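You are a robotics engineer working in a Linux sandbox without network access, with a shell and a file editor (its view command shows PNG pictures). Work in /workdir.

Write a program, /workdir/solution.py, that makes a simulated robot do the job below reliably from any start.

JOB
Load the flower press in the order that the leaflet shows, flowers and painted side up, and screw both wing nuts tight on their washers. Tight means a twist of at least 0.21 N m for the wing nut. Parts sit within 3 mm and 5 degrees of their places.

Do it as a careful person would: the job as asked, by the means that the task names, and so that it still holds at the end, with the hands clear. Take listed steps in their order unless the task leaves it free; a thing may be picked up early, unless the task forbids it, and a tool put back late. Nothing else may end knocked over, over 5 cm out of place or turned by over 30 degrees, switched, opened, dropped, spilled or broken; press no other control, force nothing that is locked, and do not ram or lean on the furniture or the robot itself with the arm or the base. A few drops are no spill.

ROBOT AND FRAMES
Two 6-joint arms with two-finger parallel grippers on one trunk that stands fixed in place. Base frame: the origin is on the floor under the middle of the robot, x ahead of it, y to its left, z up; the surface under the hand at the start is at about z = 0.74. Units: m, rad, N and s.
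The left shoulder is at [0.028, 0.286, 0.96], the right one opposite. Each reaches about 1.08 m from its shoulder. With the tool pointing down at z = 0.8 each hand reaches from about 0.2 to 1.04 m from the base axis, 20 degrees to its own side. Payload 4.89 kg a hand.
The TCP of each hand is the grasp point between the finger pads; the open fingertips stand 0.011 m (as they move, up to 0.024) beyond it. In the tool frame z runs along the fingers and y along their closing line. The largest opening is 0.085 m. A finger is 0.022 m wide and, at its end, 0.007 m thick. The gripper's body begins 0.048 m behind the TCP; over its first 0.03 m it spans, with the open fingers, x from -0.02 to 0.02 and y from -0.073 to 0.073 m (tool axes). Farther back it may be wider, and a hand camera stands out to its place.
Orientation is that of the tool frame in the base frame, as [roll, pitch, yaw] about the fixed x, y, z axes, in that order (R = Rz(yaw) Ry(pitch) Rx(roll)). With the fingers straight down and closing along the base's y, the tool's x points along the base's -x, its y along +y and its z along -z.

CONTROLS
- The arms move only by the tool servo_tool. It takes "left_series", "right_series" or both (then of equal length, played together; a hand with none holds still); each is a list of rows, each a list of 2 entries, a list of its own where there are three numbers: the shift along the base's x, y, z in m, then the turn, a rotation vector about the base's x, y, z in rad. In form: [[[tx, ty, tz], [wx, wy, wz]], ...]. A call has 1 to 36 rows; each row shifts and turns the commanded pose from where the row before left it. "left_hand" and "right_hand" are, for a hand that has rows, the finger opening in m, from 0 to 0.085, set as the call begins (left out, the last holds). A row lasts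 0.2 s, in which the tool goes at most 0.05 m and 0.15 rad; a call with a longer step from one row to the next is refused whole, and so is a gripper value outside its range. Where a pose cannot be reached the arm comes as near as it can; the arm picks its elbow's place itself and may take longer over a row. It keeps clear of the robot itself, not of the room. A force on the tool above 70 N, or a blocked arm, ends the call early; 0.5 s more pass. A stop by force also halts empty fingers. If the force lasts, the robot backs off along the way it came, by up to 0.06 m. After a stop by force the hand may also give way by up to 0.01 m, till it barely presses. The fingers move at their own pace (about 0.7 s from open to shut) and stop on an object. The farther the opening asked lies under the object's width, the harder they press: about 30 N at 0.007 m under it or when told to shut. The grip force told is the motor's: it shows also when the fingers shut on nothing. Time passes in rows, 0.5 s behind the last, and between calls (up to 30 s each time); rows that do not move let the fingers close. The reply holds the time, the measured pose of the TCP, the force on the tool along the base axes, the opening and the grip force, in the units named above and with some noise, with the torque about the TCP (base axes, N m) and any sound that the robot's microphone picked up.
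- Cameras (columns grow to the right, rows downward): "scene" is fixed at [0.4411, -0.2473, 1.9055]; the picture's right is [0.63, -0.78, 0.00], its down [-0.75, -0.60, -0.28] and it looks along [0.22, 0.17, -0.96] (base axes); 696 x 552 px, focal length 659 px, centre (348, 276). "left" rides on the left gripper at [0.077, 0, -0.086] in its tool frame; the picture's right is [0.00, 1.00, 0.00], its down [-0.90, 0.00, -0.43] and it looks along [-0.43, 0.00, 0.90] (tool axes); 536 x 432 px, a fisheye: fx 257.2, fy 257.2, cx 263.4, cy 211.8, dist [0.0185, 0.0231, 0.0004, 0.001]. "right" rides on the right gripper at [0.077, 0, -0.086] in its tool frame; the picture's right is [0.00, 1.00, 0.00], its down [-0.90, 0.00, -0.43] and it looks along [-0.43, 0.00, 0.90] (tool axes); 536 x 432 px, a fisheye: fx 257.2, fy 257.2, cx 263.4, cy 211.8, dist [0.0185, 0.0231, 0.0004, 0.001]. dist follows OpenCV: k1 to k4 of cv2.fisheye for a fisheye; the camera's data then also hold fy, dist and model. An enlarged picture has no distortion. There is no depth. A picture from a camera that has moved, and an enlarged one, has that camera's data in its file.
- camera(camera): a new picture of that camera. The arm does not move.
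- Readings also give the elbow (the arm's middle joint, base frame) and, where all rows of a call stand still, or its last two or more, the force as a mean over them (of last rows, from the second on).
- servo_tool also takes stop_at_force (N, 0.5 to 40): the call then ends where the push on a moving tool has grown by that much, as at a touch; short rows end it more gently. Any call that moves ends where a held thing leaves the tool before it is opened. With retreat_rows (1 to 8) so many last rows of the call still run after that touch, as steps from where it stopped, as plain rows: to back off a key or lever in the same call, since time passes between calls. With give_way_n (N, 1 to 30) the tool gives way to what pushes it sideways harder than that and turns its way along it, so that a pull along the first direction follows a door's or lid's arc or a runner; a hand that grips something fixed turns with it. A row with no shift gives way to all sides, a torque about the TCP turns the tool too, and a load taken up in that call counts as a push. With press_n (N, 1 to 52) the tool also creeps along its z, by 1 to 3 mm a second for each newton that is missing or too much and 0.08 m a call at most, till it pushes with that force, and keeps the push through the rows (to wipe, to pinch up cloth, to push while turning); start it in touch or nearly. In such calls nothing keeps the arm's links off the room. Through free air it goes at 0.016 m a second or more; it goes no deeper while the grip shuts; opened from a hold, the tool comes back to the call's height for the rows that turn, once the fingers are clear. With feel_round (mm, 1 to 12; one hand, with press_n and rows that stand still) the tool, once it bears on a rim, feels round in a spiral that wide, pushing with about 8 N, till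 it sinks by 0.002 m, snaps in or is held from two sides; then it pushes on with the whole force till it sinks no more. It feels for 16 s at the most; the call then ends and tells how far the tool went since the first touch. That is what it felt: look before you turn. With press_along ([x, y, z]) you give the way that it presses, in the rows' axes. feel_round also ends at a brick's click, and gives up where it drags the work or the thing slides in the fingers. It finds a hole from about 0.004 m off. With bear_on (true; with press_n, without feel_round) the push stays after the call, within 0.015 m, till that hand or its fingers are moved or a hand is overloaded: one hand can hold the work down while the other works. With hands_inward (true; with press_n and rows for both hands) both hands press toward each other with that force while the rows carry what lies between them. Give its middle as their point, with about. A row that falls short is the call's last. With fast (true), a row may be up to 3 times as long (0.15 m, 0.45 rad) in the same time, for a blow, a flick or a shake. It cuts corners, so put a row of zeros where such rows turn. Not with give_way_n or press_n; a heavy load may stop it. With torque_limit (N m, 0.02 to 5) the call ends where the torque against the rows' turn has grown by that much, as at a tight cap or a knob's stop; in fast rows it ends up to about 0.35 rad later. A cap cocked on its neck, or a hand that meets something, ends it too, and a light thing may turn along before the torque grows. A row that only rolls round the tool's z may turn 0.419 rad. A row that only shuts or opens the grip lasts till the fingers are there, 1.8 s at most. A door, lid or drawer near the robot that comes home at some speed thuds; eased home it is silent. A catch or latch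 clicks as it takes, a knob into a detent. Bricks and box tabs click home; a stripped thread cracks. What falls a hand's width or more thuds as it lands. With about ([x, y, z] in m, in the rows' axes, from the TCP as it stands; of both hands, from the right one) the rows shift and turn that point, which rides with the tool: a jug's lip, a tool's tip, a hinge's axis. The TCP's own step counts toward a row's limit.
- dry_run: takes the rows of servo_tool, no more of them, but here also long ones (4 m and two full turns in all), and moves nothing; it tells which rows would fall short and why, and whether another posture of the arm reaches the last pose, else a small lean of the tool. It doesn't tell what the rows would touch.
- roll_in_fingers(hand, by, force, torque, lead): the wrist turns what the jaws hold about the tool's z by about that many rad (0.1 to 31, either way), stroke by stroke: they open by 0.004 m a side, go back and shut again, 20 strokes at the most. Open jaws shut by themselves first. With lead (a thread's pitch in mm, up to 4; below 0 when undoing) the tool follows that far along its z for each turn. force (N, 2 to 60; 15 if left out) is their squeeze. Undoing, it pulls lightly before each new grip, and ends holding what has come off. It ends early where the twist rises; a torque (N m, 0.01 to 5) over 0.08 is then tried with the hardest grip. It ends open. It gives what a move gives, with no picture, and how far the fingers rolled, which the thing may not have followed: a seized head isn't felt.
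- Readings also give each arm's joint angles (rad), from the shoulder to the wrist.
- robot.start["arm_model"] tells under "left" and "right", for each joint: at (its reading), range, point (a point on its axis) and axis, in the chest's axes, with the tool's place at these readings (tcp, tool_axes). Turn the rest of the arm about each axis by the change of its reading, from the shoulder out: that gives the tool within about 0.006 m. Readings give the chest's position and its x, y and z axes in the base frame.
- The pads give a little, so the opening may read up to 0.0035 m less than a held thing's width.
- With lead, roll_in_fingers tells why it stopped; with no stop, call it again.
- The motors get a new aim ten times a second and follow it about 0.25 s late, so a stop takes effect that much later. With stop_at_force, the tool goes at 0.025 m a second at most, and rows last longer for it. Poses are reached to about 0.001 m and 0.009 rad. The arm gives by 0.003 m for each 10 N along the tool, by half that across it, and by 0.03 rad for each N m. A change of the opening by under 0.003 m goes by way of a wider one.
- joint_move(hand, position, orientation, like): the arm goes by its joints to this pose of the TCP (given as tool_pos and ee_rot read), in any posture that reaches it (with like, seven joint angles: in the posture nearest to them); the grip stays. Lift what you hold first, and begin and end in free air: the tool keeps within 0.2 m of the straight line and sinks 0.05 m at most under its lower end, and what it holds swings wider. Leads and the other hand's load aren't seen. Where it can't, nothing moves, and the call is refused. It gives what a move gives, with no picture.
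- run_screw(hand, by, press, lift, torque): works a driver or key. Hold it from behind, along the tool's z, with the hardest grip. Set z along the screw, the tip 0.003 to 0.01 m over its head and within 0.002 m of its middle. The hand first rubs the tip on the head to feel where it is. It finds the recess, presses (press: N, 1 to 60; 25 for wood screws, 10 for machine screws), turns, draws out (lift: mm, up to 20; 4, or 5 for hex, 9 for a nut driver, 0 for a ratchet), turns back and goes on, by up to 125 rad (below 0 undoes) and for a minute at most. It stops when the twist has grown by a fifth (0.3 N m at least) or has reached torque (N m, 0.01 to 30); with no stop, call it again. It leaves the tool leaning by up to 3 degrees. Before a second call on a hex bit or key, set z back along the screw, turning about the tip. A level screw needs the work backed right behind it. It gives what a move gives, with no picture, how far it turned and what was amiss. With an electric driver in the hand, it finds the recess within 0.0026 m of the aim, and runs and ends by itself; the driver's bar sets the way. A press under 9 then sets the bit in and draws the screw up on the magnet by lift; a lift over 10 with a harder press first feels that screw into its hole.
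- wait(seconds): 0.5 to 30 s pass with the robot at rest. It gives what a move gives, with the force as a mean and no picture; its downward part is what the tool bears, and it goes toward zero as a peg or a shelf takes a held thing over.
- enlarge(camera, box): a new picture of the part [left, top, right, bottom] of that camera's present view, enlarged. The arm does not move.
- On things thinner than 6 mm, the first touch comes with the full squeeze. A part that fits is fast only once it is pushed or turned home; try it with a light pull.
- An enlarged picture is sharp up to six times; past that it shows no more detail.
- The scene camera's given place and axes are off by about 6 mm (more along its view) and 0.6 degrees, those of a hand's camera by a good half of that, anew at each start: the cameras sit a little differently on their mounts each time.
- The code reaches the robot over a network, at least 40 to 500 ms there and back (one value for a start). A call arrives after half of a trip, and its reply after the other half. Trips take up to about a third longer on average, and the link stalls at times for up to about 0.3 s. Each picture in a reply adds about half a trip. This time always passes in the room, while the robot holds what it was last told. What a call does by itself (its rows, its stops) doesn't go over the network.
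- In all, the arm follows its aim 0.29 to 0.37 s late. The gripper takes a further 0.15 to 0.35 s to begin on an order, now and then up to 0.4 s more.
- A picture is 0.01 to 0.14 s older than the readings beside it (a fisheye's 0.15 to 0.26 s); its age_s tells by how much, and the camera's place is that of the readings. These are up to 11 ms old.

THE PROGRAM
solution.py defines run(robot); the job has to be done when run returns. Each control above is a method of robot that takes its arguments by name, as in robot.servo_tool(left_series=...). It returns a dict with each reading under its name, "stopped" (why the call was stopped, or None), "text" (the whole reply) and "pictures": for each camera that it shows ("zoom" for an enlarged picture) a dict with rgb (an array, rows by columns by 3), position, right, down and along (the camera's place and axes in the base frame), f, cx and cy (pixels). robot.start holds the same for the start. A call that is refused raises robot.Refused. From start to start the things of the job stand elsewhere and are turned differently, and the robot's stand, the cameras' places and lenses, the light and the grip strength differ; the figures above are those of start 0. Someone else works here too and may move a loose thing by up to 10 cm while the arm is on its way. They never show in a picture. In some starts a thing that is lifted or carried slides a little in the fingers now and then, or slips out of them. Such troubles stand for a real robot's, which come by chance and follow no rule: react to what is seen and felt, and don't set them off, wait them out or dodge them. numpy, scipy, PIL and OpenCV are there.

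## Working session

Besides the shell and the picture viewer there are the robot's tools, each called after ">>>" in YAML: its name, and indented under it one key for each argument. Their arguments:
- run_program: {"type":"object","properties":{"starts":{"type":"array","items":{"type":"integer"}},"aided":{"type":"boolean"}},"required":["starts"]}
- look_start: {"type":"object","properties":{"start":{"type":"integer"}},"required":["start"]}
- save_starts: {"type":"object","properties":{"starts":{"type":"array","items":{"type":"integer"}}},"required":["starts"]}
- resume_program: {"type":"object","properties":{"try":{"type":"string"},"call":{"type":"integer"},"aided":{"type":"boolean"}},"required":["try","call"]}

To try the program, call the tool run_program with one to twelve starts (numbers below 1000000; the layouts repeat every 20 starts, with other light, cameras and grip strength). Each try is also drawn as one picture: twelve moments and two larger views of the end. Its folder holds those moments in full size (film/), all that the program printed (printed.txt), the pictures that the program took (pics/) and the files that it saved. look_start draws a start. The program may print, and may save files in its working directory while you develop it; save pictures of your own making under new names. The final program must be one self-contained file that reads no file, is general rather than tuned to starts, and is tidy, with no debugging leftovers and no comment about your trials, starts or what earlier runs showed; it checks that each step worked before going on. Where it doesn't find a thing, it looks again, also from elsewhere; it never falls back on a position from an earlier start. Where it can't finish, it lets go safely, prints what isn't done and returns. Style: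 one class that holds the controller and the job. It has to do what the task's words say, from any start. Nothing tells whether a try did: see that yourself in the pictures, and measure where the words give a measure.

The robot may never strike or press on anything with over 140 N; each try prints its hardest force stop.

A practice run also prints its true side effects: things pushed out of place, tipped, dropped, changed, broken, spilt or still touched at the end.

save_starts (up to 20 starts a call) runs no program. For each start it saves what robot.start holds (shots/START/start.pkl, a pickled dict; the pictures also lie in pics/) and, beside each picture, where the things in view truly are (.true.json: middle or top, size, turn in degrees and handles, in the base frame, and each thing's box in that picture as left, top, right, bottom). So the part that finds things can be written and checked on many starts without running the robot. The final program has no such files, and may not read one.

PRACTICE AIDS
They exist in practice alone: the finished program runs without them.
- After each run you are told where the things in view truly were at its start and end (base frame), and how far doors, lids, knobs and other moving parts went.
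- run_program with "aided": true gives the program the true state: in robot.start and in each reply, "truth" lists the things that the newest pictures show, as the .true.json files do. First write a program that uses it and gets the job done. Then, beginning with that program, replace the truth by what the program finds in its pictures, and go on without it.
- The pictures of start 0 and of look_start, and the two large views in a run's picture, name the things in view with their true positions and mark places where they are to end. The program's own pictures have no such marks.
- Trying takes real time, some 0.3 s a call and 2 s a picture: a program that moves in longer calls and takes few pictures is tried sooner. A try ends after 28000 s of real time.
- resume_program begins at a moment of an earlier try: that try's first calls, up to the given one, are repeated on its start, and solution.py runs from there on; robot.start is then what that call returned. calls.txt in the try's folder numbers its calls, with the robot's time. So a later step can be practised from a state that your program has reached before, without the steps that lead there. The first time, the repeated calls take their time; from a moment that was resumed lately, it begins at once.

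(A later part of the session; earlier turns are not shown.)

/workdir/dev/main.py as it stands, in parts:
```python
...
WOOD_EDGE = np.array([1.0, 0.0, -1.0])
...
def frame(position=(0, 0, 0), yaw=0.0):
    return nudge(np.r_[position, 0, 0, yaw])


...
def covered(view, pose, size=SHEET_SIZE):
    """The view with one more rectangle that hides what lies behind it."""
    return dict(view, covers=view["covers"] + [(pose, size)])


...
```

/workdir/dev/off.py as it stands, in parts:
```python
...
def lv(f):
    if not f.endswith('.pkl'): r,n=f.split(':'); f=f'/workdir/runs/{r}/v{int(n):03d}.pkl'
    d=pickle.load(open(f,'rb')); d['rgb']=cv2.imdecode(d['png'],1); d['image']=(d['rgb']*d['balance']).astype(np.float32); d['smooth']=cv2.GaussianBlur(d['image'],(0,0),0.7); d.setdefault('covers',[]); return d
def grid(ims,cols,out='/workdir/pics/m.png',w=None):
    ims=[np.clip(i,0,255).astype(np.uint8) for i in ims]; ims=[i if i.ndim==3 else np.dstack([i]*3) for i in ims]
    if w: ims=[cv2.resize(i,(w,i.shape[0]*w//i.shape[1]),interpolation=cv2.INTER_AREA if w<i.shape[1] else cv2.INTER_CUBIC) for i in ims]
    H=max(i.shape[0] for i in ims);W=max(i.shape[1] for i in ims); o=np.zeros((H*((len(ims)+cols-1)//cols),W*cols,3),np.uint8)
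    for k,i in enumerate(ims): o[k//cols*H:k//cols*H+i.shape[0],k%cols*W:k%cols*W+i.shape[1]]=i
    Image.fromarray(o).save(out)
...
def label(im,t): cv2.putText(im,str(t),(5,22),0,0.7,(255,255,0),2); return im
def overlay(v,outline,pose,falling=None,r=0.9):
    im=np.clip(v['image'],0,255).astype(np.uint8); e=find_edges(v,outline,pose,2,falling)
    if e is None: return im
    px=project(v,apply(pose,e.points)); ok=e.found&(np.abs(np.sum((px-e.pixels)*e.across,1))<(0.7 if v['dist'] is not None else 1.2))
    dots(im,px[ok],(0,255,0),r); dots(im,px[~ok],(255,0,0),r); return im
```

```bash
cd /workdir/runs; for s in 0 8 11; do echo == $s; cut -c1-260 009_start$s/log.txt | grep -v '^\(left\|right\|chest\)' | head -60; done
```

```text
== 0
[0 0s v0] STEP finding the press with the right hand
[4 7s v1] base contrast 0.59
[4 7s v1] base [ 0.7795 -0.0542  0.758 ] 0.6448 support 0.0
[4 7s v1] base contrast 0.13
[4 7s v1] base [0.7387 0.0959 0.7532] -0.0521 support 0.0
[4 7s v1] base contrast 0.13
[4 7s v1] base [ 0.692 -0.082  0.756] -0.3665 support 0.0
[6 10s v2] base contrast 0.22
[6 10s v2] base [ 0.7472 -0.0678  0.7681] 0.6449 support 0.0
[8 13s v3] base contrast 0.62
[8 13s v3] base [ 0.7783 -0.0543  0.7594] 0.6458 support 1.0
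[10 17s v4] base contrast 0.56
[10 17s v4] base [ 0.7793 -0.0579  0.7596] 0.6443 support 1.0
[12 19s v5] base contrast 0.59
[12 19s v5] base [ 0.7794 -0.056   0.7594] 0.6451 support 1.0
[14 22s v6] base contrast 0.62
[14 22s v6] base [ 0.7782 -0.0538  0.7595] 0.643 support 1.0
[16 25s v7] base contrast 0.39
[16 25s v7] base [ 0.7761 -0.0537  0.7597] 0.6423 support 1.0
[18 27s v8] base contrast 0.58
[18 27s v8] base [ 0.7739 -0.0547  0.7597] 0.6424 support 1.0
[18 27s v8] calibration right [-3.33 -2.76  2.67  1.27  2.27  2.51 -2.9  -0.72  0.   -3.93] median miss 0.0850109044026033 1.0
[18 27s v8] STEP finding the press with the left hand
[22 36s v9] base contrast 0.45
[22 36s v9] base [ 0.782  -0.0584  0.7588] 0.6383 support 0.0
[22 36s v9] base contrast 0.27
[22 36s v9] base [0.743  0.0941 0.7524] -0.0588 support 0.0
[22 36s v9] base contrast 0.13
[22 36s v9] base [ 0.6935 -0.0729  0.7571] -0.5697 support 0.05
[24 39s v10] base contrast 0.23
[24 39s v10] base [ 0.734 -0.088  0.756] -0.9425 support 0.0
[26 42s v11] base contrast 0.52
[26 42s v11] base [ 0.778  -0.0581  0.7634] 0.6376 support 1.0
[28 46s v12] base contrast 0.4
[28 46s v12] base [ 0.7766 -0.0558  0.7636] 0.6353 support 1.0
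[30 49s v13] base contrast 0.5
[30 49s v13] base [ 0.778  -0.0562  0.7636] 0.6365 support 1.0
[32 51s v14] base contrast 0.46
[32 51s v14] base [ 0.7783 -0.0574  0.7634] 0.6364 support 1.0
[33 53s v14] TEXT left hand out of reach, approached as far as the arm can: row 3 (row 3: joint 3 at its end (1 is at the shoulder); short by 0.018 m and 0.122 rad)
[33 53s v14] t: 53.4
[33 53s v14] SETBACK a pose is out of reach
[38 59s v15] base contrast 0.46
[38 59s v15] base [ 0.7819 -0.0589  0.7587] 0.6365 support 0.0
[38 59s v15] base contrast 0.26
[38 59s v15] base [0.7432 0.0936 0.7523] -0.0593 support 0.0
[38 59s v15] base contrast 0.13
[38 59s v15] base [ 0.692 -0.078  0.756] -0.5236 support 0.0
[40 62s v16] base contrast 0.23
[40 62s v16] base [ 0.734 -0.088  0.756] -0.9425 support 0.0
[42 65s v17] base contrast 0.51
[42 65s v17] base [ 0.7782 -0.058   0.7635] 0.6371 support 1.0
[44 69s v18] base contrast 0.41
[44 69s v18] base [ 0.7766 -0.0557  0.7633] 0.6358 support 1.0
[46 72s v19] base contrast 0.5
[46 72s v19] base [ 0.7777 -0.0562  0.7635] 0.6367 support 1.0
[48 74s v20] base contrast 0.47
[48 74s v20] base [ 0.7784 -0.0574  0.7634] 0.6365 support 1.0
[49 76s v20] TEXT left hand out of reach, approached as far as the arm can: row 3 (row 3: joint 3 at its end (1 is at the shoulder); short by 0.019 m and 0.122 rad)
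[49 76s v20] t: 76.3
== 8
[0 0s v0] STEP finding the press with the right hand
[4 6s v1] base contrast 0.55
[4 6s v1] base [0.7617 0.0311 0.7597] -1.2382 support 1.0
[6 10s v2] base contrast 0.56
[6 10s v2] base [0.7638 0.0295 0.7588] -1.2371 support 1.0
[8 12s v3] base contrast 0.63
[8 12s v3] base [0.7628 0.0305 0.7591] -1.2372 support 1.0
[10 15s v4] base contrast 0.65
[10 15s v4] base [0.7613 0.0306 0.7589] -1.238 support 0.95
[11 17s v4] TEXT right hand out of reach, approached as far as the arm can: row 5 (row 5: joint 3 at its end (1 is at the shoulder); short by 0.02 m and 0.14 rad)
[11 17s v4] t: 17.2
[11 17s v4] SETBACK a pose is out of reach
[16 22s v5] base contrast 0.56
[16 22s v5] base [0.7616 0.0311 0.7595] -1.2372 support 1.0
[18 26s v6] base contrast 0.55
[18 26s v6] base [0.764  0.0296 0.7589] -1.2365 support 1.0
[20 29s v7] base contrast 0.62
[20 29s v7] base [0.763  0.0305 0.7593] -1.2375 support 1.0
[22 32s v8] base contrast 0.65
[22 32s v8] base [0.7613 0.0307 0.759 ] -1.2385 support 0.9
[23 34s v8] TEXT right hand out of reach, approached as far as the arm can: row 5 (row 5: joint 3 at its end (1 is at the shoulder); short by 0.006 m and 0.035 rad)
[23 34s v8] t: 33.8
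[23 34s v8] SETBACK a pose is out of reach
[28 39s v9] base contrast 0.55
[28 39s v9] base [0.7619 0.0311 0.7595] -1.2377 support 1.0
[30 43s v10] base contrast 0.56
[30 43s v10] base [0.7639 0.0294 0.7587] -1.2371 support 1.0
[32 46s v11] base contrast 0.62
[32 46s v11] base [0.7629 0.0309 0.7594] -1.2371 support 1.0
[34 48s v12] base contrast 0.64
[34 48s v12] base [0.7615 0.0308 0.759 ] -1.2378 support 0.95
[35 51s v12] TEXT right hand out of reach, approached as far as the arm can: row 5 (row 5: joint 3 at its end (1 is at the shoulder); short by 0.007 m and 0.035 rad)
[35 51s v12] t: 50.7
[35 51s v12] SETBACK a pose is out of reach
[40 56s v13] base contrast 0.55
[40 56s v13] base [0.7618 0.0313 0.7596] -1.2377 support 1.0
[42 60s v14] base contrast 0.54
[42 60s v14] base [0.7638 0.0293 0.7592] -1.2368 support 1.0
[44 63s v15] base contrast 0.62
[44 63s v15] base [0.7629 0.0304 0.7595] -1.2375 support 1.0
[46 65s v16] base contrast 0.64
[46 65s v16] base [0.7614 0.0306 0.7592] -1.2381 support 0.9
[47 67s v16] TEXT right hand out of reach, approached as far as the arm can: row 5 (row 5: joint 3 at its end (1 is at the shoulder); short by 0.021 m and 0.14 rad)
[47 67s v16] t: 67.4
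[47 67s v16] SETBACK a pose is out of reach
== 11
[0 0s v0] STEP finding the press with the right hand
[4 6s v1] base contrast 0.16
[4 6s v1] base [0.6182 0.0793 0.7454] 0.1634 support 0.62
[6 10s v2] base contrast 0.38
[6 10s v2] base [0.6136 0.0747 0.7558] 0.1699 support 0.83
[8 12s v3] base contrast 0.35
[8 12s v3] base [0.6193 0.0716 0.7459] 0.1713 support 0.62
[10 15s v4] base contrast 0.35
[10 15s v4] base [0.6216 0.0766 0.7588] 0.1676 support 0.62
[12 17s v5] base contrast 0.28
[12 17s v5] base [0.6127 0.075  0.7647] 0.1675 support 0.78
[14 19s v6] base contrast 0.31
[14 19s v6] base [0.6166 0.0735 0.7496] 0.1697 support 0.43
[14 19s v6] SETBACK the press base has moved
[19 26s v7] base contrast 0.15
[19 26s v7] base [0.6181 0.0796 0.7456] 0.1627 support 0.62
[21 30s v8] base contrast 0.38
[21 30s v8] base [0.6137 0.0749 0.7558] 0.1702 support 0.68
[23 32s v9] base contrast 0.35
[23 32s v9] base [0.6193 0.0714 0.7459] 0.1712 support 0.62
[25 34s v10] base contrast 0.35
[25 34s v10] base [0.6213 0.0766 0.7588] 0.1682 support 0.62
[27 37s v11] base contrast 0.28
[27 37s v11] base [0.6134 0.0747 0.7622] 0.1661 support 0.83
[29 39s v12] base contrast 0.31
[29 39s v12] base [0.6167 0.0737 0.7501] 0.1695 support 0.57
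[29 39s v12] calibration right [-1.13  2.03  0.6   8.23  0.53 15.51 -5.09 -4.38  0.   -6.45] median miss 0.26366096993345994 0.671201814058957
[29 39s v12] SETBACK the views of the press base do not agree
[34 46s v13] base contrast 0.16
[34 46s v13] base [0.6181 0.0791 0.7453] 0.1639 support 0.62
[36 49s v14] base contrast 0.38
[36 49s v14] base [0.6139 0.0747 0.7557] 0.1701 support 0.83
[38 52s v15] base contrast 0.35
[38 52s v15] base [0.6194 0.0715 0.7458] 0.1704 support 0.62
[40 54s v16] base contrast 0.35
[40 54s v16] base [0.6215 0.0765 0.7589] 0.1676 support 0.62
[42 57s v17] base contrast 0.28
[42 57s v17] base [0.6134 0.0745 0.7627] 0.1661 support 0.78
[44 59s v18] base contrast 0.31
[44 59s v18] base [0.6166 0.0738 0.7499] 0.169 support 0.48
[44 59s v18] SETBACK the press base has moved
[49 65s v19] base contrast 0.16
[49 65s v19] base [0.618  0.0794 0.7452] 0.1633 support 0.62
[51 69s v20] base contrast 0.38
[51 69s v20] base [0.6139 0.0748 0.7558] 0.1702 support 0.78
[53 72s v21] base contrast 0.35
[53 72s v21] base [0.6193 0.0717 0.7455] 0.1708 support 0.62
[55 74s v22] base contrast 0.35
[55 74s v22] base [0.6213 0.0767 0.7587] 0.1681 support 0.62
[57 76s v23] base contrast 0.28
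[57 76s v23] base [0.6132 0.0745 0.763 ] 0.1663 support 0.8
[59 78s v24] base contrast 0.31
[59 78s v24] base [0.6168 0.0733 0.75  ] 0.1691 support 0.43
[59 78s v24] SETBACK the press base has moved
```

```bash
cd /workdir/runs && for s in 13 4 18; do echo == $s; cut -c1-220 009_start$s/log.txt | grep -v '^\(left\|right\|chest\)' | sed -n '/layer 2/,$p' | head -70; done
```

```text
== 13
[51 77s v19] STEP layer 2 (flower blotter)
[53 81s v20] flower blotter [0.7159 0.1717 0.7635] -0.0351 tilt 0.008 contrast 0.69 support 0.76
[55 84s v21] flower blotter [0.7163 0.1716 0.7641] -0.039 tilt 0.004 contrast 0.64 support 1.0
[56 86s v21] settled 0 [-0.5  0.3  0.1 -1.6  0.1  1.5]
[57 88s v21] take short -0.0004
[57 88s v21] expected held [-0.21 -0.66 12.74]
[58 89s v21] grip 0.0542 26.7 [-0.2, -0.4, -0.1]
[62 95s v22] held [-0.1   0.22 12.83] [-11.  -1.   1.] support 0.97
[62 95s v22] base [ 0.5716 -0.0614  0.756 ] 0.5408 support 0.0
[64 97s v23] base contrast 0.47
[64 97s v23] base [ 0.572  -0.0611  0.757 ] 0.5409 support 1.0
[66 100s v24] held [-0.49  0.04 12.84] [-20.   0.   0.] support 0.94
[66 100s v24] base [ 0.5718 -0.0619  0.756 ] 0.5386 support 1.0
[67 102s v24] settled 1 [-0.1 -0.4 -0.7  1.1  7.5 -3.7]
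[69 104s v25] held [-0.42  0.14 13.14] [-23.   2.   0.] support 0.92
[69 104s v25] in: short -0.0008 slide 0.0006
[70 106s v25] down [0.5707, -0.0619, 0.7815] [-0.4, 0.1, 0.4]
[74 110s v26] base [ 0.5719 -0.0618  0.756 ] 0.5395 support 1.0
[74 110s v26] placed [-0.3  0.7  1.1 -0.2  4.6 -1.6] support 1.0
[74 110s v26] STEP layer 3 (pink blotter)
[76 114s v27] pink blotter [0.7223 0.3281 0.7621] -0.0431 tilt 0.026 contrast 0.84 support 1.0
[78 117s v28] pink blotter [0.7221 0.3275 0.7639] -0.0389 tilt 0.001 contrast 0.84 support 1.0
[79 119s v28] settled 0 [ 0.1 -0.6  0.2  6.5 -3.2 -2.3]
[80 121s v28] take short 0.0005
[80 121s v28] expected held [-0.86  0.05 13.59]
[81 122s v28] grip 0.0543 26.6 [-0.7, 0.0, 1.4]
[85 128s v29] held [-1.47  0.36 13.54] [-3. -5.  3.] support 0.94
[85 128s v29] base [ 0.5717 -0.0615  0.756 ] 0.541 support 0.0
[95 142s v34] base contrast 0.18
[95 142s v34] base [0.726  0.0841 0.7561] -0.0405 support 0.0
[97 146s v35] base contrast 0.16
[97 146s v35] base [0.61  0.304 0.756] -1.5708 support 0.0
[97 146s v35] base contrast 0.13
[97 146s v35] base [ 0.5565 -0.0368  0.7547] 0.5343 support 0.12
[99 149s v36] SETBACK the press base is not in sight
[102 156s v36] settled 2 [ 0.6  0.  -0.3 -1.1 -2.  -2. ]
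[103 158s v36] stopped: stopped in row 5 (left hand): the force on the tool changed by as much as was asked; the commanded pose now lies on the row's line, as far along as the tool got
[107 163s v37] pink blotter [0.7238 0.3286 0.7611] -0.0395 tilt 0.016 contrast 0.84 support 0.88
[109 166s v38] pink blotter [0.7225 0.3278 0.7641] -0.036 tilt 0.014 contrast 0.83 support 1.0
[111 169s v38] settled 1 [-0.3  0.5 -0.1  1.5 -2.1 -1.4]
[112 171s v38] take short 0.0
[112 171s v38] expected held [ 0.79 -1.04 13.12]
[113 172s v38] grip 0.0538 26.5 [0.0, 0.1, 0.3]
[117 179s v39] held [ 0.37  0.19 13.37] [-16.  -6.   2.] support 0.91
[117 179s v39] base [ 0.572  -0.0614  0.756 ] 0.5404 support 0.0
[127 193s v44] base contrast 0.18
[127 193s v44] base [0.726 0.084 0.756] -0.0399 support 0.0
[129 197s v45] base contrast 0.15
[129 197s v45] base [0.61  0.306 0.756] -1.5708 support 0.0
[129 197s v45] base contrast 0.13
[129 197s v45] base [ 0.5567 -0.0368  0.7547] 0.5337 support 0.13
[131 200s v46] SETBACK the press base is not in sight
[133 206s v46] settled 1 [-0.6 -0.3 -0.6 -3.3 -2.9 -5. ]
[134 208s v46] stopped: stopped in row 5 (left hand): the force on the tool changed by as much as was asked; the commanded pose now lies on the row's line, as far along as the tool got
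[138 213s v47] pink blotter [0.7244 0.3297 0.7602] -0.0398 tilt 0.021 contrast 0.83 support 1.0
[140 216s v48] pink blotter [0.7228 0.3289 0.764 ] -0.0364 tilt 0.001 contrast 0.81 support 1.0
[142 219s v48] settled 1 [-0.   0.2  0.4  1.5 -2.1  3.2]
[143 221s v48] take short -0.0003
[143 221s v48] expected held [-0.01  0.2  12.79]
[144 222s v48] grip 0.0538 26.5 [0.8, -0.4, -0.4]
[148 229s v49] held [-0.43  0.08 13.49] [-8. -3. -1.] support 0.95
[148 229s v49] base [ 0.5718 -0.0614  0.756 ] 0.5399 support 0.0
[158 243s v54] base contrast 0.18
[158 243s v54] base [0.726 0.084 0.756] -0.043 support 0.0
[160 246s v55] base contrast 0.15
[160 246s v55] base [0.61  0.306 0.756] -1.5708 support 0.0
[160 246s v55] base contrast 0.13
[160 246s v55] base [ 0.5566 -0.037   0.7545] 0.5383 support 0.15
[162 249s v56] SETBACK the press base is not in sight
[163 254s v56] stopped: stopped in row 17 (left hand): the held thing left the tool; the commanded pose is now the measured one
== 4
[79 128s v31] STEP layer 2 (flower blotter)
[81 132s v32] flower blotter [0.6735 0.3124 0.7642] -0.1207 tilt 0.007 contrast 0.73 support 1.0
[83 135s v33] flower blotter [0.6741 0.3124 0.7636] -0.1203 tilt 0.001 contrast 0.73 support 1.0
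[85 139s v33] settled 1 [ 0.1 -0.2 -0.5  5.6 -0.7 -3.8]
[86 141s v33] take short 0.0004
[86 141s v33] expected held [-1.14 -0.27 13.53]
[87 143s v33] grip 0.0542 30.5 [0.2, 0.5, 0.8]
[91 148s v34] held [-1.03  0.49 13.36] [-8. -3.  0.] support 0.86
[91 148s v34] base [0.6585 0.0867 0.756 ] -0.2675 support 0.0
[93 151s v35] base contrast 0.43
[93 151s v35] base [0.6579 0.0867 0.7556] -0.267 support 0.5
[93 151s v35] base contrast 0.23
[93 151s v35] base [0.6724 0.2265 0.7534] -0.12 support 0.57
[95 155s v36] held [-1.11 -0.32 13.32] [-19.  -0.   1.] support 0.92
[95 155s v36] base [0.6733 0.2262 0.756 ] -0.1233 support 0.0
[98 159s v37] held [-1.02 -0.15 13.65] [-28.  -2.   1.] support 0.94
[98 159s v37] base [0.6737 0.2263 0.756 ] -0.1227 support 0.0
[100 163s v38] base contrast 0.43
[100 163s v38] base [0.658  0.0867 0.756 ] -0.2673 support 0.5
[100 163s v38] base contrast 0.23
[100 163s v38] base [0.6723 0.2264 0.7536] -0.1217 support 0.62
[102 166s v39] held [-1.19  0.35 13.63] [-27.   0.  -1.] support 0.94
[102 166s v39] base [0.6735 0.2277 0.756 ] -0.1211 support 0.0
[105 170s v40] held [-1.61  0.22 13.58] [-29.  -1.   1.] support 0.94
[105 170s v40] base [0.6738 0.2262 0.756 ] -0.1205 support 0.0
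[107 174s v41] base contrast 0.44
[107 174s v41] base [0.6577 0.0869 0.7557] -0.2668 support 0.5
[107 174s v41] base contrast 0.23
[107 174s v41] base [0.672  0.2265 0.7536] -0.121 support 0.62
[109 178s v42] held [-1.25  0.   13.55] [-24.  -0.   1.] support 0.94
[109 178s v42] base [0.6734 0.2263 0.756 ] -0.1223 support 0.0
[112 181s v43] held [-1.01  0.09 13.16] [-24.  -1.   1.] support 0.92
[112 181s v43] base [0.6736 0.2263 0.756 ] -0.1141 support 0.0
[114 185s v44] base contrast 0.47
[114 185s v44] base [0.658  0.0866 0.7558] -0.2671 support 0.67
[116 188s v45] held [-0.78 -0.09 13.54] [-21.   1.   1.] support 1.0
[116 188s v45] base [0.658  0.0866 0.756 ] -0.2676 support 1.0
[117 190s v45] settled 1 [-0.5 -0.  -0.2  0.5 -4.6 -3.2]
[119 192s v46] held [-1.06  0.15 13.78] [-21.   1.  -1.] support 0.94
[119 192s v46] in: short -0.0 slide 0.0006
[120 195s v46] down [0.659, 0.0874, 0.7819] [0.5, -0.5, 0.7]
[124 200s v47] base [0.6587 0.0867 0.756 ] -0.2653 support 1.0
[124 200s v47] placed [ 1.   0.5  0.4  2.3 -1.4  1.3] support 1.0
[124 200s v47] STEP layer 3 (pink blotter)
[126 203s v48] pink blotter [0.692  0.4655 0.7668] -0.131 tilt 0.022 contrast 0.83 support 0.5
[126 203s v48] pink blotter [0.6361 0.4734 0.7654] -0.1201 tilt 0.018 contrast 0.47 support 0.0
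[126 203s v48] pink blotter [0.7441 0.4625 0.7616] -0.1174 tilt 0.003 contrast 0.43 support 0.0
[128 206s v49] pink blotter [0.6926 0.4674 0.7632] -0.12 tilt 0.003 contrast 0.84 support 1.0
[130 210s v50] pink blotter [0.6928 0.4674 0.7635] -0.1205 tilt 0.004 contrast 0.89 support 1.0
[133 214s v50] settled 2 [-0.6 -0.2  0.7  6.5 -0.8 -6.9]
[134 216s v50] take short -0.0002
[134 216s v50] expected held [ 0.25 -0.04 12.92]
[135 219s v50] grip 0.0544 30.4 [0.1, -0.1, 0.1]
[139 225s v51] held [ 0.11  0.72 13.19] [-8. -2.  4.] support 0.86
[139 225s v51] base [0.659 0.087 0.756] -0.2633 support 0.0
[141 228s v52] base contrast 0.24
[141 228s v52] base [0.6725 0.2264 0.7535] -0.1211 support 0.62
[143 232s v53] held [ 0.08  0.14 12.95] [-17.  -1.   6.] support 0.91
[143 232s v53] base [0.6727 0.2264 0.756 ] -0.1214 support 0.0
[146 235s v54] held [ 0.16 -0.24 13.05] [-25.   1.   6.] support 0.95
[146 235s v54] base [0.6734 0.2263 0.756 ] -0.1186 support 0.0
[148 239s v55] base contrast 0.23
[148 239s v55] base [0.6722 0.2267 0.7535] -0.1221 support 0.57
[150 243s v56] held [-0.14  0.08 12.91] [-20.   0.   3.] support 0.89
[150 243s v56] base [0.6734 0.2284 0.756 ] -0.1193 support 0.0
[153 246s v57] held [-0.3   0.37 13.06] [-29.  -0.   4.] support 0.95
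[153 246s v57] base [0.6738 0.2265 0.756 ] -0.1184 support 0.0
[155 250s v58] base contrast 0.23
[155 250s v58] base [0.6724 0.2265 0.7535] -0.1216 support 0.62
[157 254s v59] held [-0.14 -0.36 13.06] [-26.  -0.   4.] support 0.9
== 18
[53 90s v19] STEP layer 2 (flower blotter)
[55 94s v20] flower blotter [0.5652 0.281  0.7633] 0.0674 tilt 0.014 contrast 0.68 support 1.0
[57 97s v21] flower blotter [0.5648 0.2811 0.7637] 0.0688 tilt 0.001 contrast 0.69 support 1.0
[59 100s v21] settled 1 [-0.2  0.1 -0.2  3.4  2.2  0.2]
[60 102s v21] take short 0.0005
[60 102s v21] expected held [ 0.16 -0.08 13.58]
[61 104s v21] grip 0.0542 26.2 [0.3, -0.5, -0.2]
[65 111s v22] held [-0.19  0.32 13.74] [-5.  1. -1.] support 0.94
[65 111s v22] base [0.5695 0.0172 0.756 ] 1.502 support 0.0
[67 115s v23] base contrast 0.48
[67 115s v23] base [0.5701 0.017  0.7562] 1.5023 support 1.0
[69 119s v24] held [ 0.09  0.41 13.75] [-8. -2. -2.] support 0.94
[69 119s v24] base [0.5696 0.0171 0.756 ] 1.5014 support 1.0
[70 121s v24] settled 1 [-0.3  0.3 -0.5 -2.9 -1.8 -5.1]
[72 123s v25] held [-0.06  0.54 13.65] [-9. -2. -1.] support 0.97
[72 123s v25] in: short 0.0006 slide 0.0003
[73 126s v25] down [0.5707, 0.0161, 0.7812] [0.7, 0.7, 1.1]
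[77 131s v26] base [0.5699 0.0172 0.756 ] 1.5027 support 1.0
[77 131s v26] placed [-0.7 -0.6  0.9 -2.9 -2.4  0.8] support 1.0
[77 131s v26] STEP layer 3 (pink blotter)
[79 135s v27] pink blotter [0.5537 0.4369 0.7636] 0.0654 tilt 0.008 contrast 0.76 support 1.0
[81 138s v28] pink blotter [0.5541 0.4369 0.7637] 0.0685 tilt 0.004 contrast 0.82 support 1.0
[83 142s v28] settled 1 [-0.5  0.4  0.1  2.4  2.2 -3.1]
[84 144s v28] take short -0.0002
[84 144s v28] expected held [ 0.27  0.81 12.9 ]
[85 145s v28] grip 0.054 26.1 [0.5, -0.4, 0.9]
[89 152s v29] held [-0.45  0.06 13.57] [ 7. -1.  3.] support 0.89
[89 152s v29] base [0.5699 0.0171 0.756 ] 1.5028 support 0.0
[91 156s v30] base contrast 0.14
[91 156s v30] base [0.5786 0.1934 0.7553] 0.0689 support 0.62
[93 160s v31] held [-0.03  0.23 13.24] [4. 4. 3.] support 0.89
[93 160s v31] base [0.5807 0.1936 0.756 ] 0.0694 support 0.0
[96 163s v32] held [-0.04  0.81 13.65] [1. 1. 3.] support 0.97
[96 163s v32] base [0.581  0.1936 0.756 ] 0.0632 support 0.0
[98 167s v33] base contrast 0.14
[98 167s v33] base [0.5786 0.1933 0.7554] 0.0703 support 0.62
[100 170s v34] held [ 0.04  0.72 13.52] [2. 1. 1.] support 0.89
[100 170s v34] base [0.5808 0.1934 0.756 ] 0.0738 support 0.0
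[103 174s v35] held [-0.36  0.16 13.5 ] [ 1. -0.  2.] support 0.94
[103 174s v35] base [0.5814 0.1934 0.756 ] 0.0702 support 0.0
[105 177s v36] base contrast 0.14
[105 177s v36] base [0.5787 0.1931 0.7554] 0.0691 support 0.62
[107 181s v37] held [ 0.02  0.18 13.33] [1. 2. 1.] support 0.89
[107 181s v37] base [0.5809 0.1933 0.756 ] 0.0693 support 0.0
[110 185s v38] held [-0.17  0.29 13.59] [1. 2. 1.] support 0.97
[110 185s v38] base [0.5811 0.1933 0.756 ] 0.066 support 0.0
[112 188s v39] base contrast 0.14
[112 188s v39] base [0.5789 0.1931 0.7555] 0.0704 support 0.52
[114 191s v40] base contrast 0.15
[114 191s v40] base [0.5861 0.1944 0.7543] 0.0722 support 0.0
[116 194s v41] base contrast 0.16
[116 194s v41] base [0.6001 0.1951 0.755 ] 0.0685 support 0.0
[121 204s v43] TEXT heard: thud
[121 204s v43] stopped: stopped in row 5 (left hand): the held thing left the tool; the commanded pose is now the measured one
[121 204s v43] t: 203.9
heard: thud
stopped in row 5 (left hand): the held thing left the tool; the commanded pose is now the measured one [0.527 0.14  1.   ]
[121 204s v43] SETBACK stopped in row 5 (left hand): the held thing left the tool; the commanded pose is now the measured one
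[125 210s v44] pink blotter [ 0.6479 -0.0469  0.7689] 0.3346 tilt 0.021 contrast 0.35 support 0.19
[127 213s v45] pink blotter [ 0.6468 -0.0548  0.7658] 0.4206 tilt 0.095 contrast 0.38 support 0.0
[129 217s v46] pink blotter [ 0.5902 -0.0827  0.7578] 0.253 tilt 0.067 contrast 0.63 support 0.31
[129 217s v46] pink blotter [ 0.6402 -0.0643  0.7584] 0.2932 tilt 0.021 contrast 0.39 support 0.0
[129 217s v46] pink blotter [ 0.5308 -0.1137  0.7664] 1.1916 tilt 0.017 contrast 0.34 support 0.17
[134 225s v48] pink blotter [ 0.5909 -0.0945  0.7719] 0.0972 tilt 0.051 contrast 0.56 support 0.31
[134 225s v48] pink blotter [ 0.5891 -0.1631  0.7643] 0.0088 tilt 0.003 contrast 0.48 support 0.0
[134 225s v48] pink blotter [ 0.6439 -0.0863  0.7665] 0.0747 tilt 0.013 contrast 0.33 support 0.0
[136 229s v49] pink blotter [ 0.5668 -0.1631  0.7622] 0.004 tilt 0.029 contrast 0.77 support 1.0
[138 232s v50] pink blotter [ 0.5664 -0.1638  0.7639] 0.0106 tilt 0.004 contrast 0.89 support 1.0
[139 235s v50] settled 0 [ 0.5  0.3 -0.4 -0.6 -2.  -1.9]
[140 237s v50] take short -0.0001
```

```bash
cd /workdir/dev && cat > t8.py <<'EOF'
from off import *
ims=[]
for r in sys.argv[1:]:
    v=lv(r); im=np.clip(v['image'],0,255).astype(np.uint8)
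    if v['base'] is not None:
        vv=covered(v,v['base']@frame((0,0,v['stack'])))
        if v['held'] is not None: vv=covered(vv,v['tool']@v['held'])
        im=overlay(vv,base_outline,v['base'],WOOD_EDGE)
    ims.append(label(im,r[4:]))
grid(ims,3)
EOF
python3 t8.py 009_start13:22 009_start13:23 009_start13:24 009_start13:29 009_start13:30 009_start4:35 009_start0:1 009_start11:1 009_start18:30
```

```text
(no output)
```

View /workdir/pics/m.png

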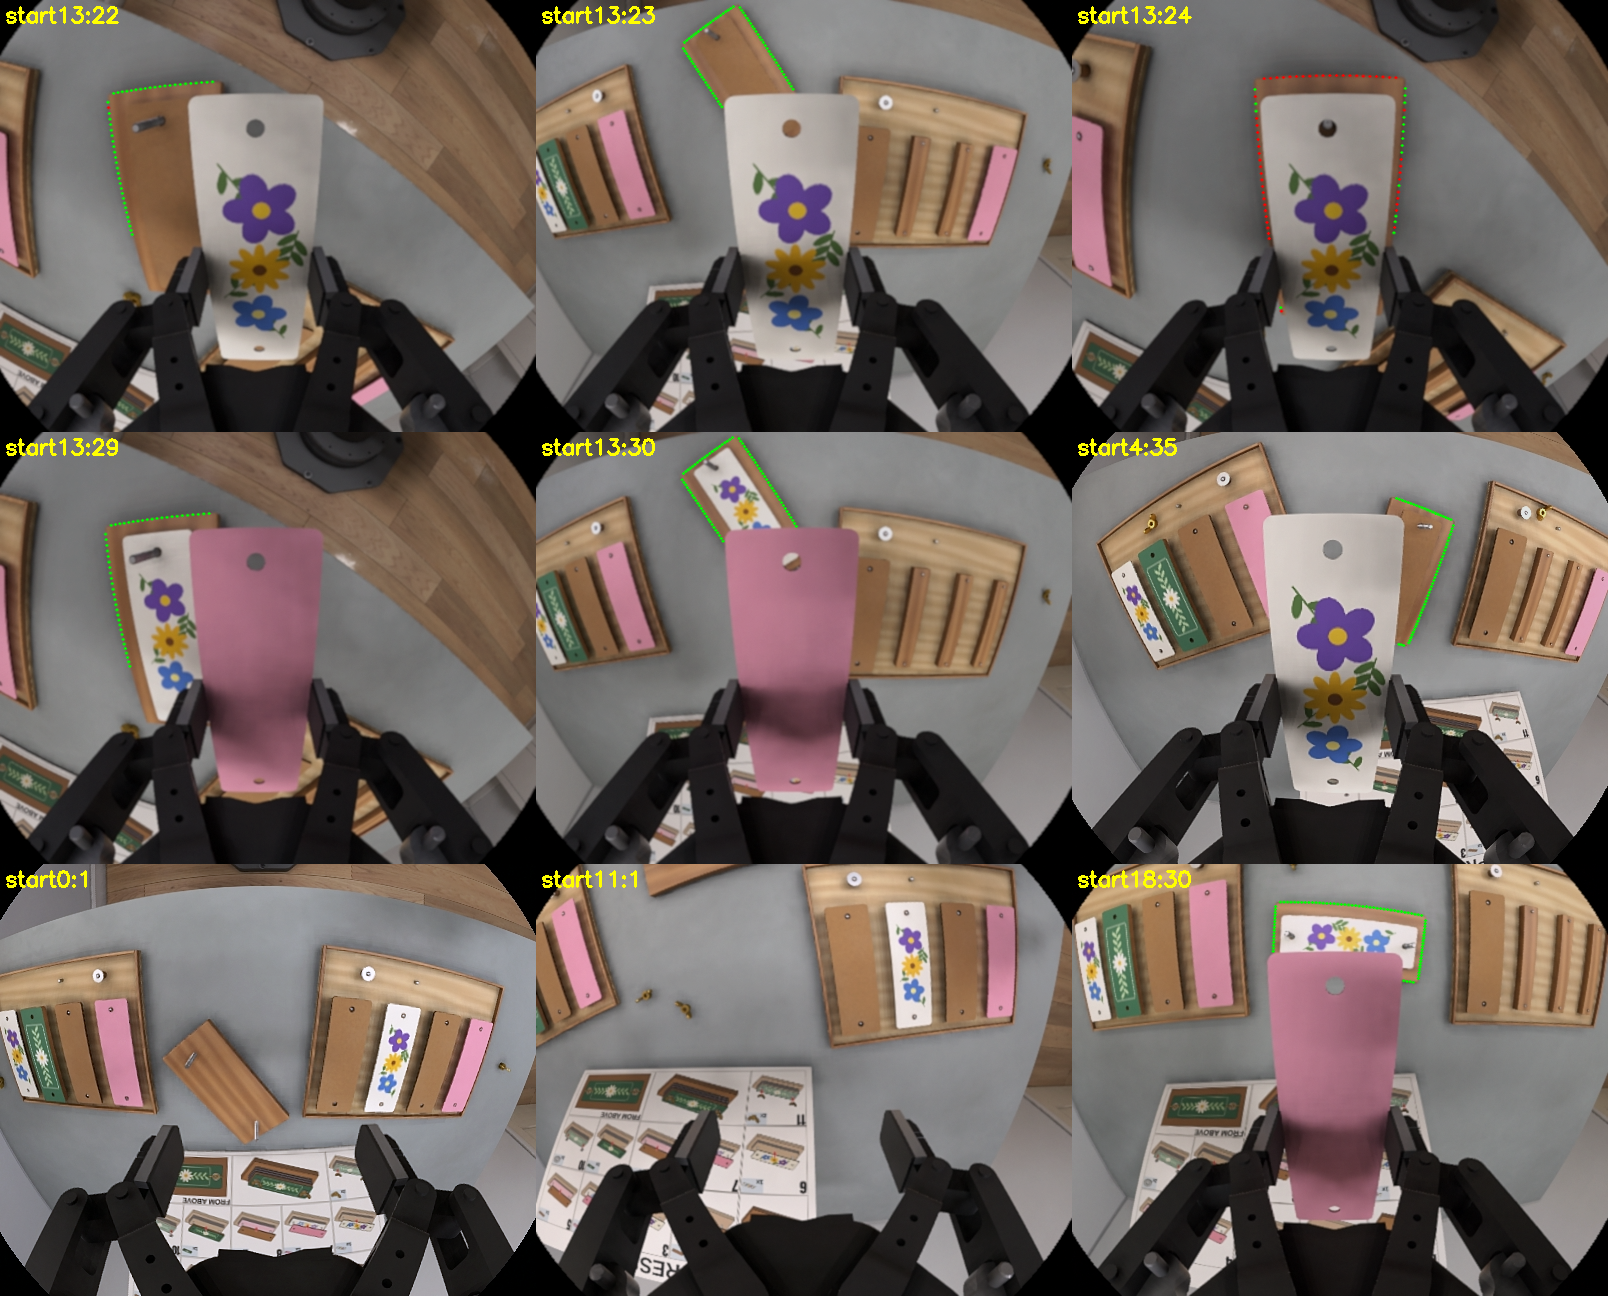

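```bash
cd /workdir/runs && for s in 4 18; do echo == $s; cut -c1-200 009_start$s/log.txt | grep -v '^\(left\|right\|chest\)' | sed -n '/layer 3/,$p' | grep -v '\] base' | tail -n +12 | head -60; done; sed -n '1,/layer 2/p' 009_start4/log.txt | cut -c1-200 | grep -v '\] base'; tail -5 009_start13/calls.txt | cut -c1-300
```

```text
== 4
[143 232s v53] held [ 0.08  0.14 12.95] [-17.  -1.   6.] support 0.91
[146 235s v54] held [ 0.16 -0.24 13.05] [-25.   1.   6.] support 0.95
[150 243s v56] held [-0.14  0.08 12.91] [-20.   0.   3.] support 0.89
[153 246s v57] held [-0.3   0.37 13.06] [-29.  -0.   4.] support 0.95
[157 254s v59] held [-0.14 -0.36 13.06] [-26.  -0.   4.] support 0.9
[160 257s v60] held [ 0.13  0.19 13.19] [-26.   2.   4.] support 0.92
[164 265s v62] held [-0.13  0.33 13.02] [-23.  -1.   3.] support 0.94
[167 268s v63] held [-0.05  0.17 13.3 ] [-25.   1.   5.] support 0.94
[171 276s v65] held [ 0.04  0.3  12.9 ] [-19.   0.   4.] support 0.94
[171 276s v65] SETBACK the pink blotter does not go onto the bolts
[175 283s v65] settled 2 [ 0.3  0.3  0.4  1.3  2.9 -2. ]
[180 291s v66] pink blotter [0.6928 0.4682 0.7633] -0.1186 tilt 0.009 contrast 0.85 support 0.0
[180 291s v66] pink blotter [0.6365 0.4748 0.7644] -0.117 tilt 0.017 contrast 0.47 support 0.0
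[180 291s v66] pink blotter [0.7436 0.4649 0.7588] -0.1117 tilt 0.017 contrast 0.43 support 0.0
[182 294s v67] pink blotter [0.693  0.4677 0.764 ] -0.1217 tilt 0.008 contrast 0.81 support 1.0
[184 297s v68] pink blotter [0.6939 0.4676 0.7634] -0.1225 tilt 0.009 contrast 0.88 support 1.0
[185 300s v68] settled 0 [-0.3  0.1 -0.7 -3.3  2.4  1.1]
[186 301s v68] take short 0.0003
[186 301s v68] expected held [-0.6   0.03 13.36]
[187 304s v68] grip 0.054 30.1 [0.2, 0.1, 1.4]
[191 310s v69] held [-0.73  0.51 13.46] [ 3.  2. -2.] support 0.97
[195 317s v71] held [-0.71  0.05 18.14] [ 3. -5. -4.] support 0.94
[198 321s v72] held [-0.56  0.28 18.22] [-0. -3. -2.] support 0.94
[202 328s v74] held [-0.46  0.3  18.1 ] [ 0. -5. -3.] support 1.0
[205 332s v75] held [-0.4   0.22 18.23] [-4. -4. -3.] support 0.92
[213 346s v79] held [-0.49 -0.11 18.13] [-0. -4. -2.] support 0.92
[216 350s v80] held [-0.43 -0.28 18.4 ] [-3. -3. -1.] support 0.94
[220 357s v82] held [-0.38 -0.24 17.88] [-4. -4. -1.] support 0.94
[223 361s v83] held [-0.71  0.19 18.36] [-2. -2. -1.] support 0.95
[227 368s v85] held [-0.7   0.18 18.3 ] [-5. -4. -1.] support 0.97
[227 368s v85] SETBACK the pink blotter does not go onto the bolts
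[229 372s v85] stopped: stopped in row 4 (left hand): the held thing left the tool; the commanded pose is now the measured one
[229 372s v85] t: 371.7
stopped in row 4 (left hand): the held thing left the tool; the commanded pose is now the measured one [0.6933 0.4676 0.7918]
[229 372s v85] SETBACK stopped in row 4 (left hand): the held thing left the tool; the commanded pose is now the measured one
[233 376s v86] pink blotter [0.6767 0.2752 0.7664] -0.1119 tilt 0.038 contrast 0.83 support 1.0
[235 380s v87] pink blotter [0.6769 0.2751 0.7658] -0.1113 tilt 0.064 contrast 0.86 support 1.0
[239 386s v87] settled 3 [-0.   0.3  0.5 -3.2  3.4 -3.7]
[240 387s v87] stopped: stopped in row 4 (left hand): the force on the tool changed by as much as was asked; the commanded pose now lies on the row's line, as far along as the tool got
[241 389s v87] take short 0.0075
[241 389s v87] SETBACK the fingers cannot get round the pink blotter
== 18
[103 174s v35] held [-0.36  0.16 13.5 ] [ 1. -0.  2.] support 0.94
[107 181s v37] held [ 0.02  0.18 13.33] [1. 2. 1.] support 0.89
[110 185s v38] held [-0.17  0.29 13.59] [1. 2. 1.] support 0.97
[121 204s v43] TEXT heard: thud
[121 204s v43] stopped: stopped in row 5 (left hand): the held thing left the tool; the commanded pose is now the measured one
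[121 204s v43] t: 203.9
heard: thud
stopped in row 5 (left hand): the held thing left the tool; the commanded pose is now the measured one [0.527 0.14  1.   ]
[121 204s v43] SETBACK stopped in row 5 (left hand): the held thing left the tool; the commanded pose is now the measured one
[125 210s v44] pink blotter [ 0.6479 -0.0469  0.7689] 0.3346 tilt 0.021 contrast 0.35 support 0.19
[127 213s v45] pink blotter [ 0.6468 -0.0548  0.7658] 0.4206 tilt 0.095 contrast 0.38 support 0.0
[129 217s v46] pink blotter [ 0.5902 -0.0827  0.7578] 0.253 tilt 0.067 contrast 0.63 support 0.31
[129 217s v46] pink blotter [ 0.6402 -0.0643  0.7584] 0.2932 tilt 0.021 contrast 0.39 support 0.0
[129 217s v46] pink blotter [ 0.5308 -0.1137  0.7664] 1.1916 tilt 0.017 contrast 0.34 support 0.17
[134 225s v48] pink blotter [ 0.5909 -0.0945  0.7719] 0.0972 tilt 0.051 contrast 0.56 support 0.31
[134 225s v48] pink blotter [ 0.5891 -0.1631  0.7643] 0.0088 tilt 0.003 contrast 0.48 support 0.0
[134 225s v48] pink blotter [ 0.6439 -0.0863  0.7665] 0.0747 tilt 0.013 contrast 0.33 support 0.0
[136 229s v49] pink blotter [ 0.5668 -0.1631  0.7622] 0.004 tilt 0.029 contrast 0.77 support 1.0
[138 232s v50] pink blotter [ 0.5664 -0.1638  0.7639] 0.0106 tilt 0.004 contrast 0.89 support 1.0
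[139 235s v50] settled 0 [ 0.5  0.3 -0.4 -0.6 -2.  -1.9]
[140 237s v50] take short -0.0001
[140 237s v50] expected held [-0.51  0.07 12.99]
[141 238s v50] grip 0.0542 26.1 [-0.3, 0.0, 0.8]
[143 243s v50] stopped: stopped in row 4 (right hand): the held thing left the tool; the commanded pose is now the measured one
[143 243s v50] t: 242.8
stopped in row 4 (right hand): the held thing left the tool; the commanded pose is now the measured one [ 0.5663 -0.1637  0.845 ]
[143 243s v50] SETBACK stopped in row 4 (right hand): the held thing left the tool; the commanded pose is now the measured one
[147 248s v51] pink blotter [ 0.595  -0.0926  0.7592] 0.028 tilt 0.046 contrast 0.66 support 0.29
[147 248s v51] pink blotter [ 0.6501 -0.0962  0.7641] -0.0065 tilt 0.007 contrast 0.36 support 0.0
[147 248s v51] pink blotter [ 0.5386 -0.0979  0.7669] 0.0076 tilt 0.008 contrast 0.32 support 0.06
[149 251s v52] pink blotter [ 0.5941 -0.0971  0.7659] -0.0103 tilt 0.013 contrast 0.69 support 0.19
[149 251s v52] pink blotter [ 0.646  -0.0969  0.7654] -0.0035 tilt 0.002 contrast 0.39 support 0.0
[151 255s v53] pink blotter [ 0.5888 -0.0975  0.7654] 0.0278 tilt 0.077 contrast 0.65 support 0.5
[151 255s v53] pink blotter [ 0.6462 -0.0941  0.7614] 0.0153 tilt 0.007 contrast 0.35 support 0.38
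[151 255s v53] pink blotter [ 0.5391 -0.0979  0.7679] 0.0022 tilt 0.008 contrast 0.33 support 0.0
[151 255s v53] pink blotter [ 0.5691 -0.1528  0.7639] 0.001 tilt 0.059 contrast 0.28 support 0.38
[158 267s v56] pink blotter [ 0.589  -0.0781  0.7544] 0.0089 tilt 0.017 contrast 0.47 support 0.19
[158 267s v56] pink blotter [ 0.5187 -0.1204  0.7628] 1.1637 tilt 0.083 contrast 0.31 support 0.15
[158 267s v56] pink blotter [ 0.6462 -0.0728  0.7595] 0.008 tilt 0.006 contrast 0.3 support 0.0
[158 267s v56] SETBACK no pink blotter is in sight
[166 279s v59] pink blotter [ 0.5888 -0.0779  0.7545] 0.0097 tilt 0.026 contrast 0.47 support 0.25
[166 279s v59] pink blotter [ 0.6458 -0.0725  0.7594] 0.0062 tilt 0.011 contrast 0.31 support 0.0
[166 279s v59] pink blotter [ 0.5237 -0.1128  0.7626] 1.1888 tilt 0.051 contrast 0.31 support 0.06
[169 285s v60] pink blotter [ 0.5953 -0.093   0.7595] 0.0329 tilt 0.052 contrast 0.68 support 0.24
[169 285s v60] pink blotter [ 0.6521 -0.0964  0.7646] 0.0004 tilt 0.003 contrast 0.37 support 0.12
[169 285s v60] pink blotter [ 0.5388 -0.0965  0.7648] 0.0063 tilt 0.008 contrast 0.33 support 0.0
[169 285s v60] pink blotter [ 0.6288 -0.1479  0.7662] 1.2255 tilt 0.021 contrast 0.25 support 0.19
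[171 288s v61] pink blotter [ 0.5942 -0.0996  0.7684] -0.0071 tilt 0.018 contrast 0.69 support 0.12
[171 288s v61] pink blotter [ 0.657  -0.0993  0.7682] -0.0042 tilt 0.002 contrast 0.39 support 0.14
[173 292s v62] pink blotter [ 0.5881 -0.0981  0.767 ] 0.0301 tilt 0.082 contrast 0.6 support 0.56
[175 295s v63] pink blotter [ 0.593  -0.0888  0.7686] -0.0089 tilt 0.066 contrast 0.63 support 0.25
[175 295s v63] SETBACK the pink blotter is no longer where it was seen
[0 0s v0] STEP finding the press with the right hand
[14 22s v6] calibration right [ 0.09  2.3   1.59 -3.57 -3.67 -3.96  4.48 -0.48  0.    3.6 ] median miss 0.11948340832369546 0.9983792544570502
[14 22s v6] STEP finding the press with the left hand
[28 48s v12] calibration left [ 1.89  0.27 -0.92  1.21 -4.54 -6.2  -0.89 -0.74  0.    3.59] median miss 0.08798711097435424 0.9982578397212544
[28 48s v12] STEP layer 1 (spacer)
[30 52s v13] spacer [0.6637 0.2305 0.7738] -0.1308 tilt 0.034 contrast 0.62 support 0.31
[30 52s v13] spacer [0.6827 0.3886 0.7687] -0.1304 tilt 0.027 contrast 0.61 support 0.98
[32 56s v14] spacer [0.6835 0.39   0.7667] -0.1197 tilt 0.041 contrast 0.68 support 0.88
[33 58s v14] settled 0 [ 0.4 -0.2 -0.9  3.3 -2.4 -3.1]
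[34 60s v14] take short -0.0001
[34 60s v14] expected held [-0.45  0.21 10.97]
[35 62s v14] grip 0.0541 30.2 [-0.5, -0.2, 0.0]
[39 69s v15] held [-0.41  0.34 12.53] [-4.  0.  2.] support 0.84
[47 82s v19] held [-0.6   0.26 12.42] [-16.  -1.   3.] support 0.89
[50 86s v20] held [-0.59 -0.52 12.62] [-13.  -0.   2.] support 0.89
[54 93s v22] held [-0.58  0.35 11.63] [-7. 13. -2.] support 0.86
[57 97s v23] held [-0.6  -0.31 12.4 ] [-4.  1.  2.] support 0.83
[61 103s v25] held [-1.09  0.09 17.78] [-3.  2. -2.] support 0.81
[61 103s v25] settled 0 [  1.8  -1.4   2.    3.4  -3.3 -12.7]
[62 105s v25] stopped: stopped in row 1 (left hand): the force on the tool changed by as much as was asked; the commanded pose now lies on the row's line, as far along as the tool got
[63 105s v26] held [-0.98  0.1  17.74] [-3.  2. -3.] support 0.83
[63 105s v26] in: short 0.008 slide 0.0002
[66 109s v27] held [-0.56  0.32 17.78] [-1.  2. -2.] support 0.88
[70 115s v29] held [-0.9   0.15 17.57] [-1.  2. -2.] support 0.86
[72 118s v29] settled 2 [ 0.4  0.1 -0.4 -2.1  3.5 -2.1]
[74 120s v30] held [-0.85  0.1  17.79] [-1.  2. -1.] support 0.88
[74 120s v30] in: short 0.0008 slide 0.0003
[75 124s v30] down [0.6575, 0.0875, 0.7787] [1.0, 0.6, 0.9]
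[79 128s v31] placed [-0.4  0.4 -0.1 12.7  1.1  1.5] support 0.88
[79 128s v31] STEP layer 2 (flower blotter)
162 249.4 s camera
163 254.2 s servo_tool
164 255.2 s servo_tool
165 256.8 s servo_tool
166 259.6 s servo_tool
```

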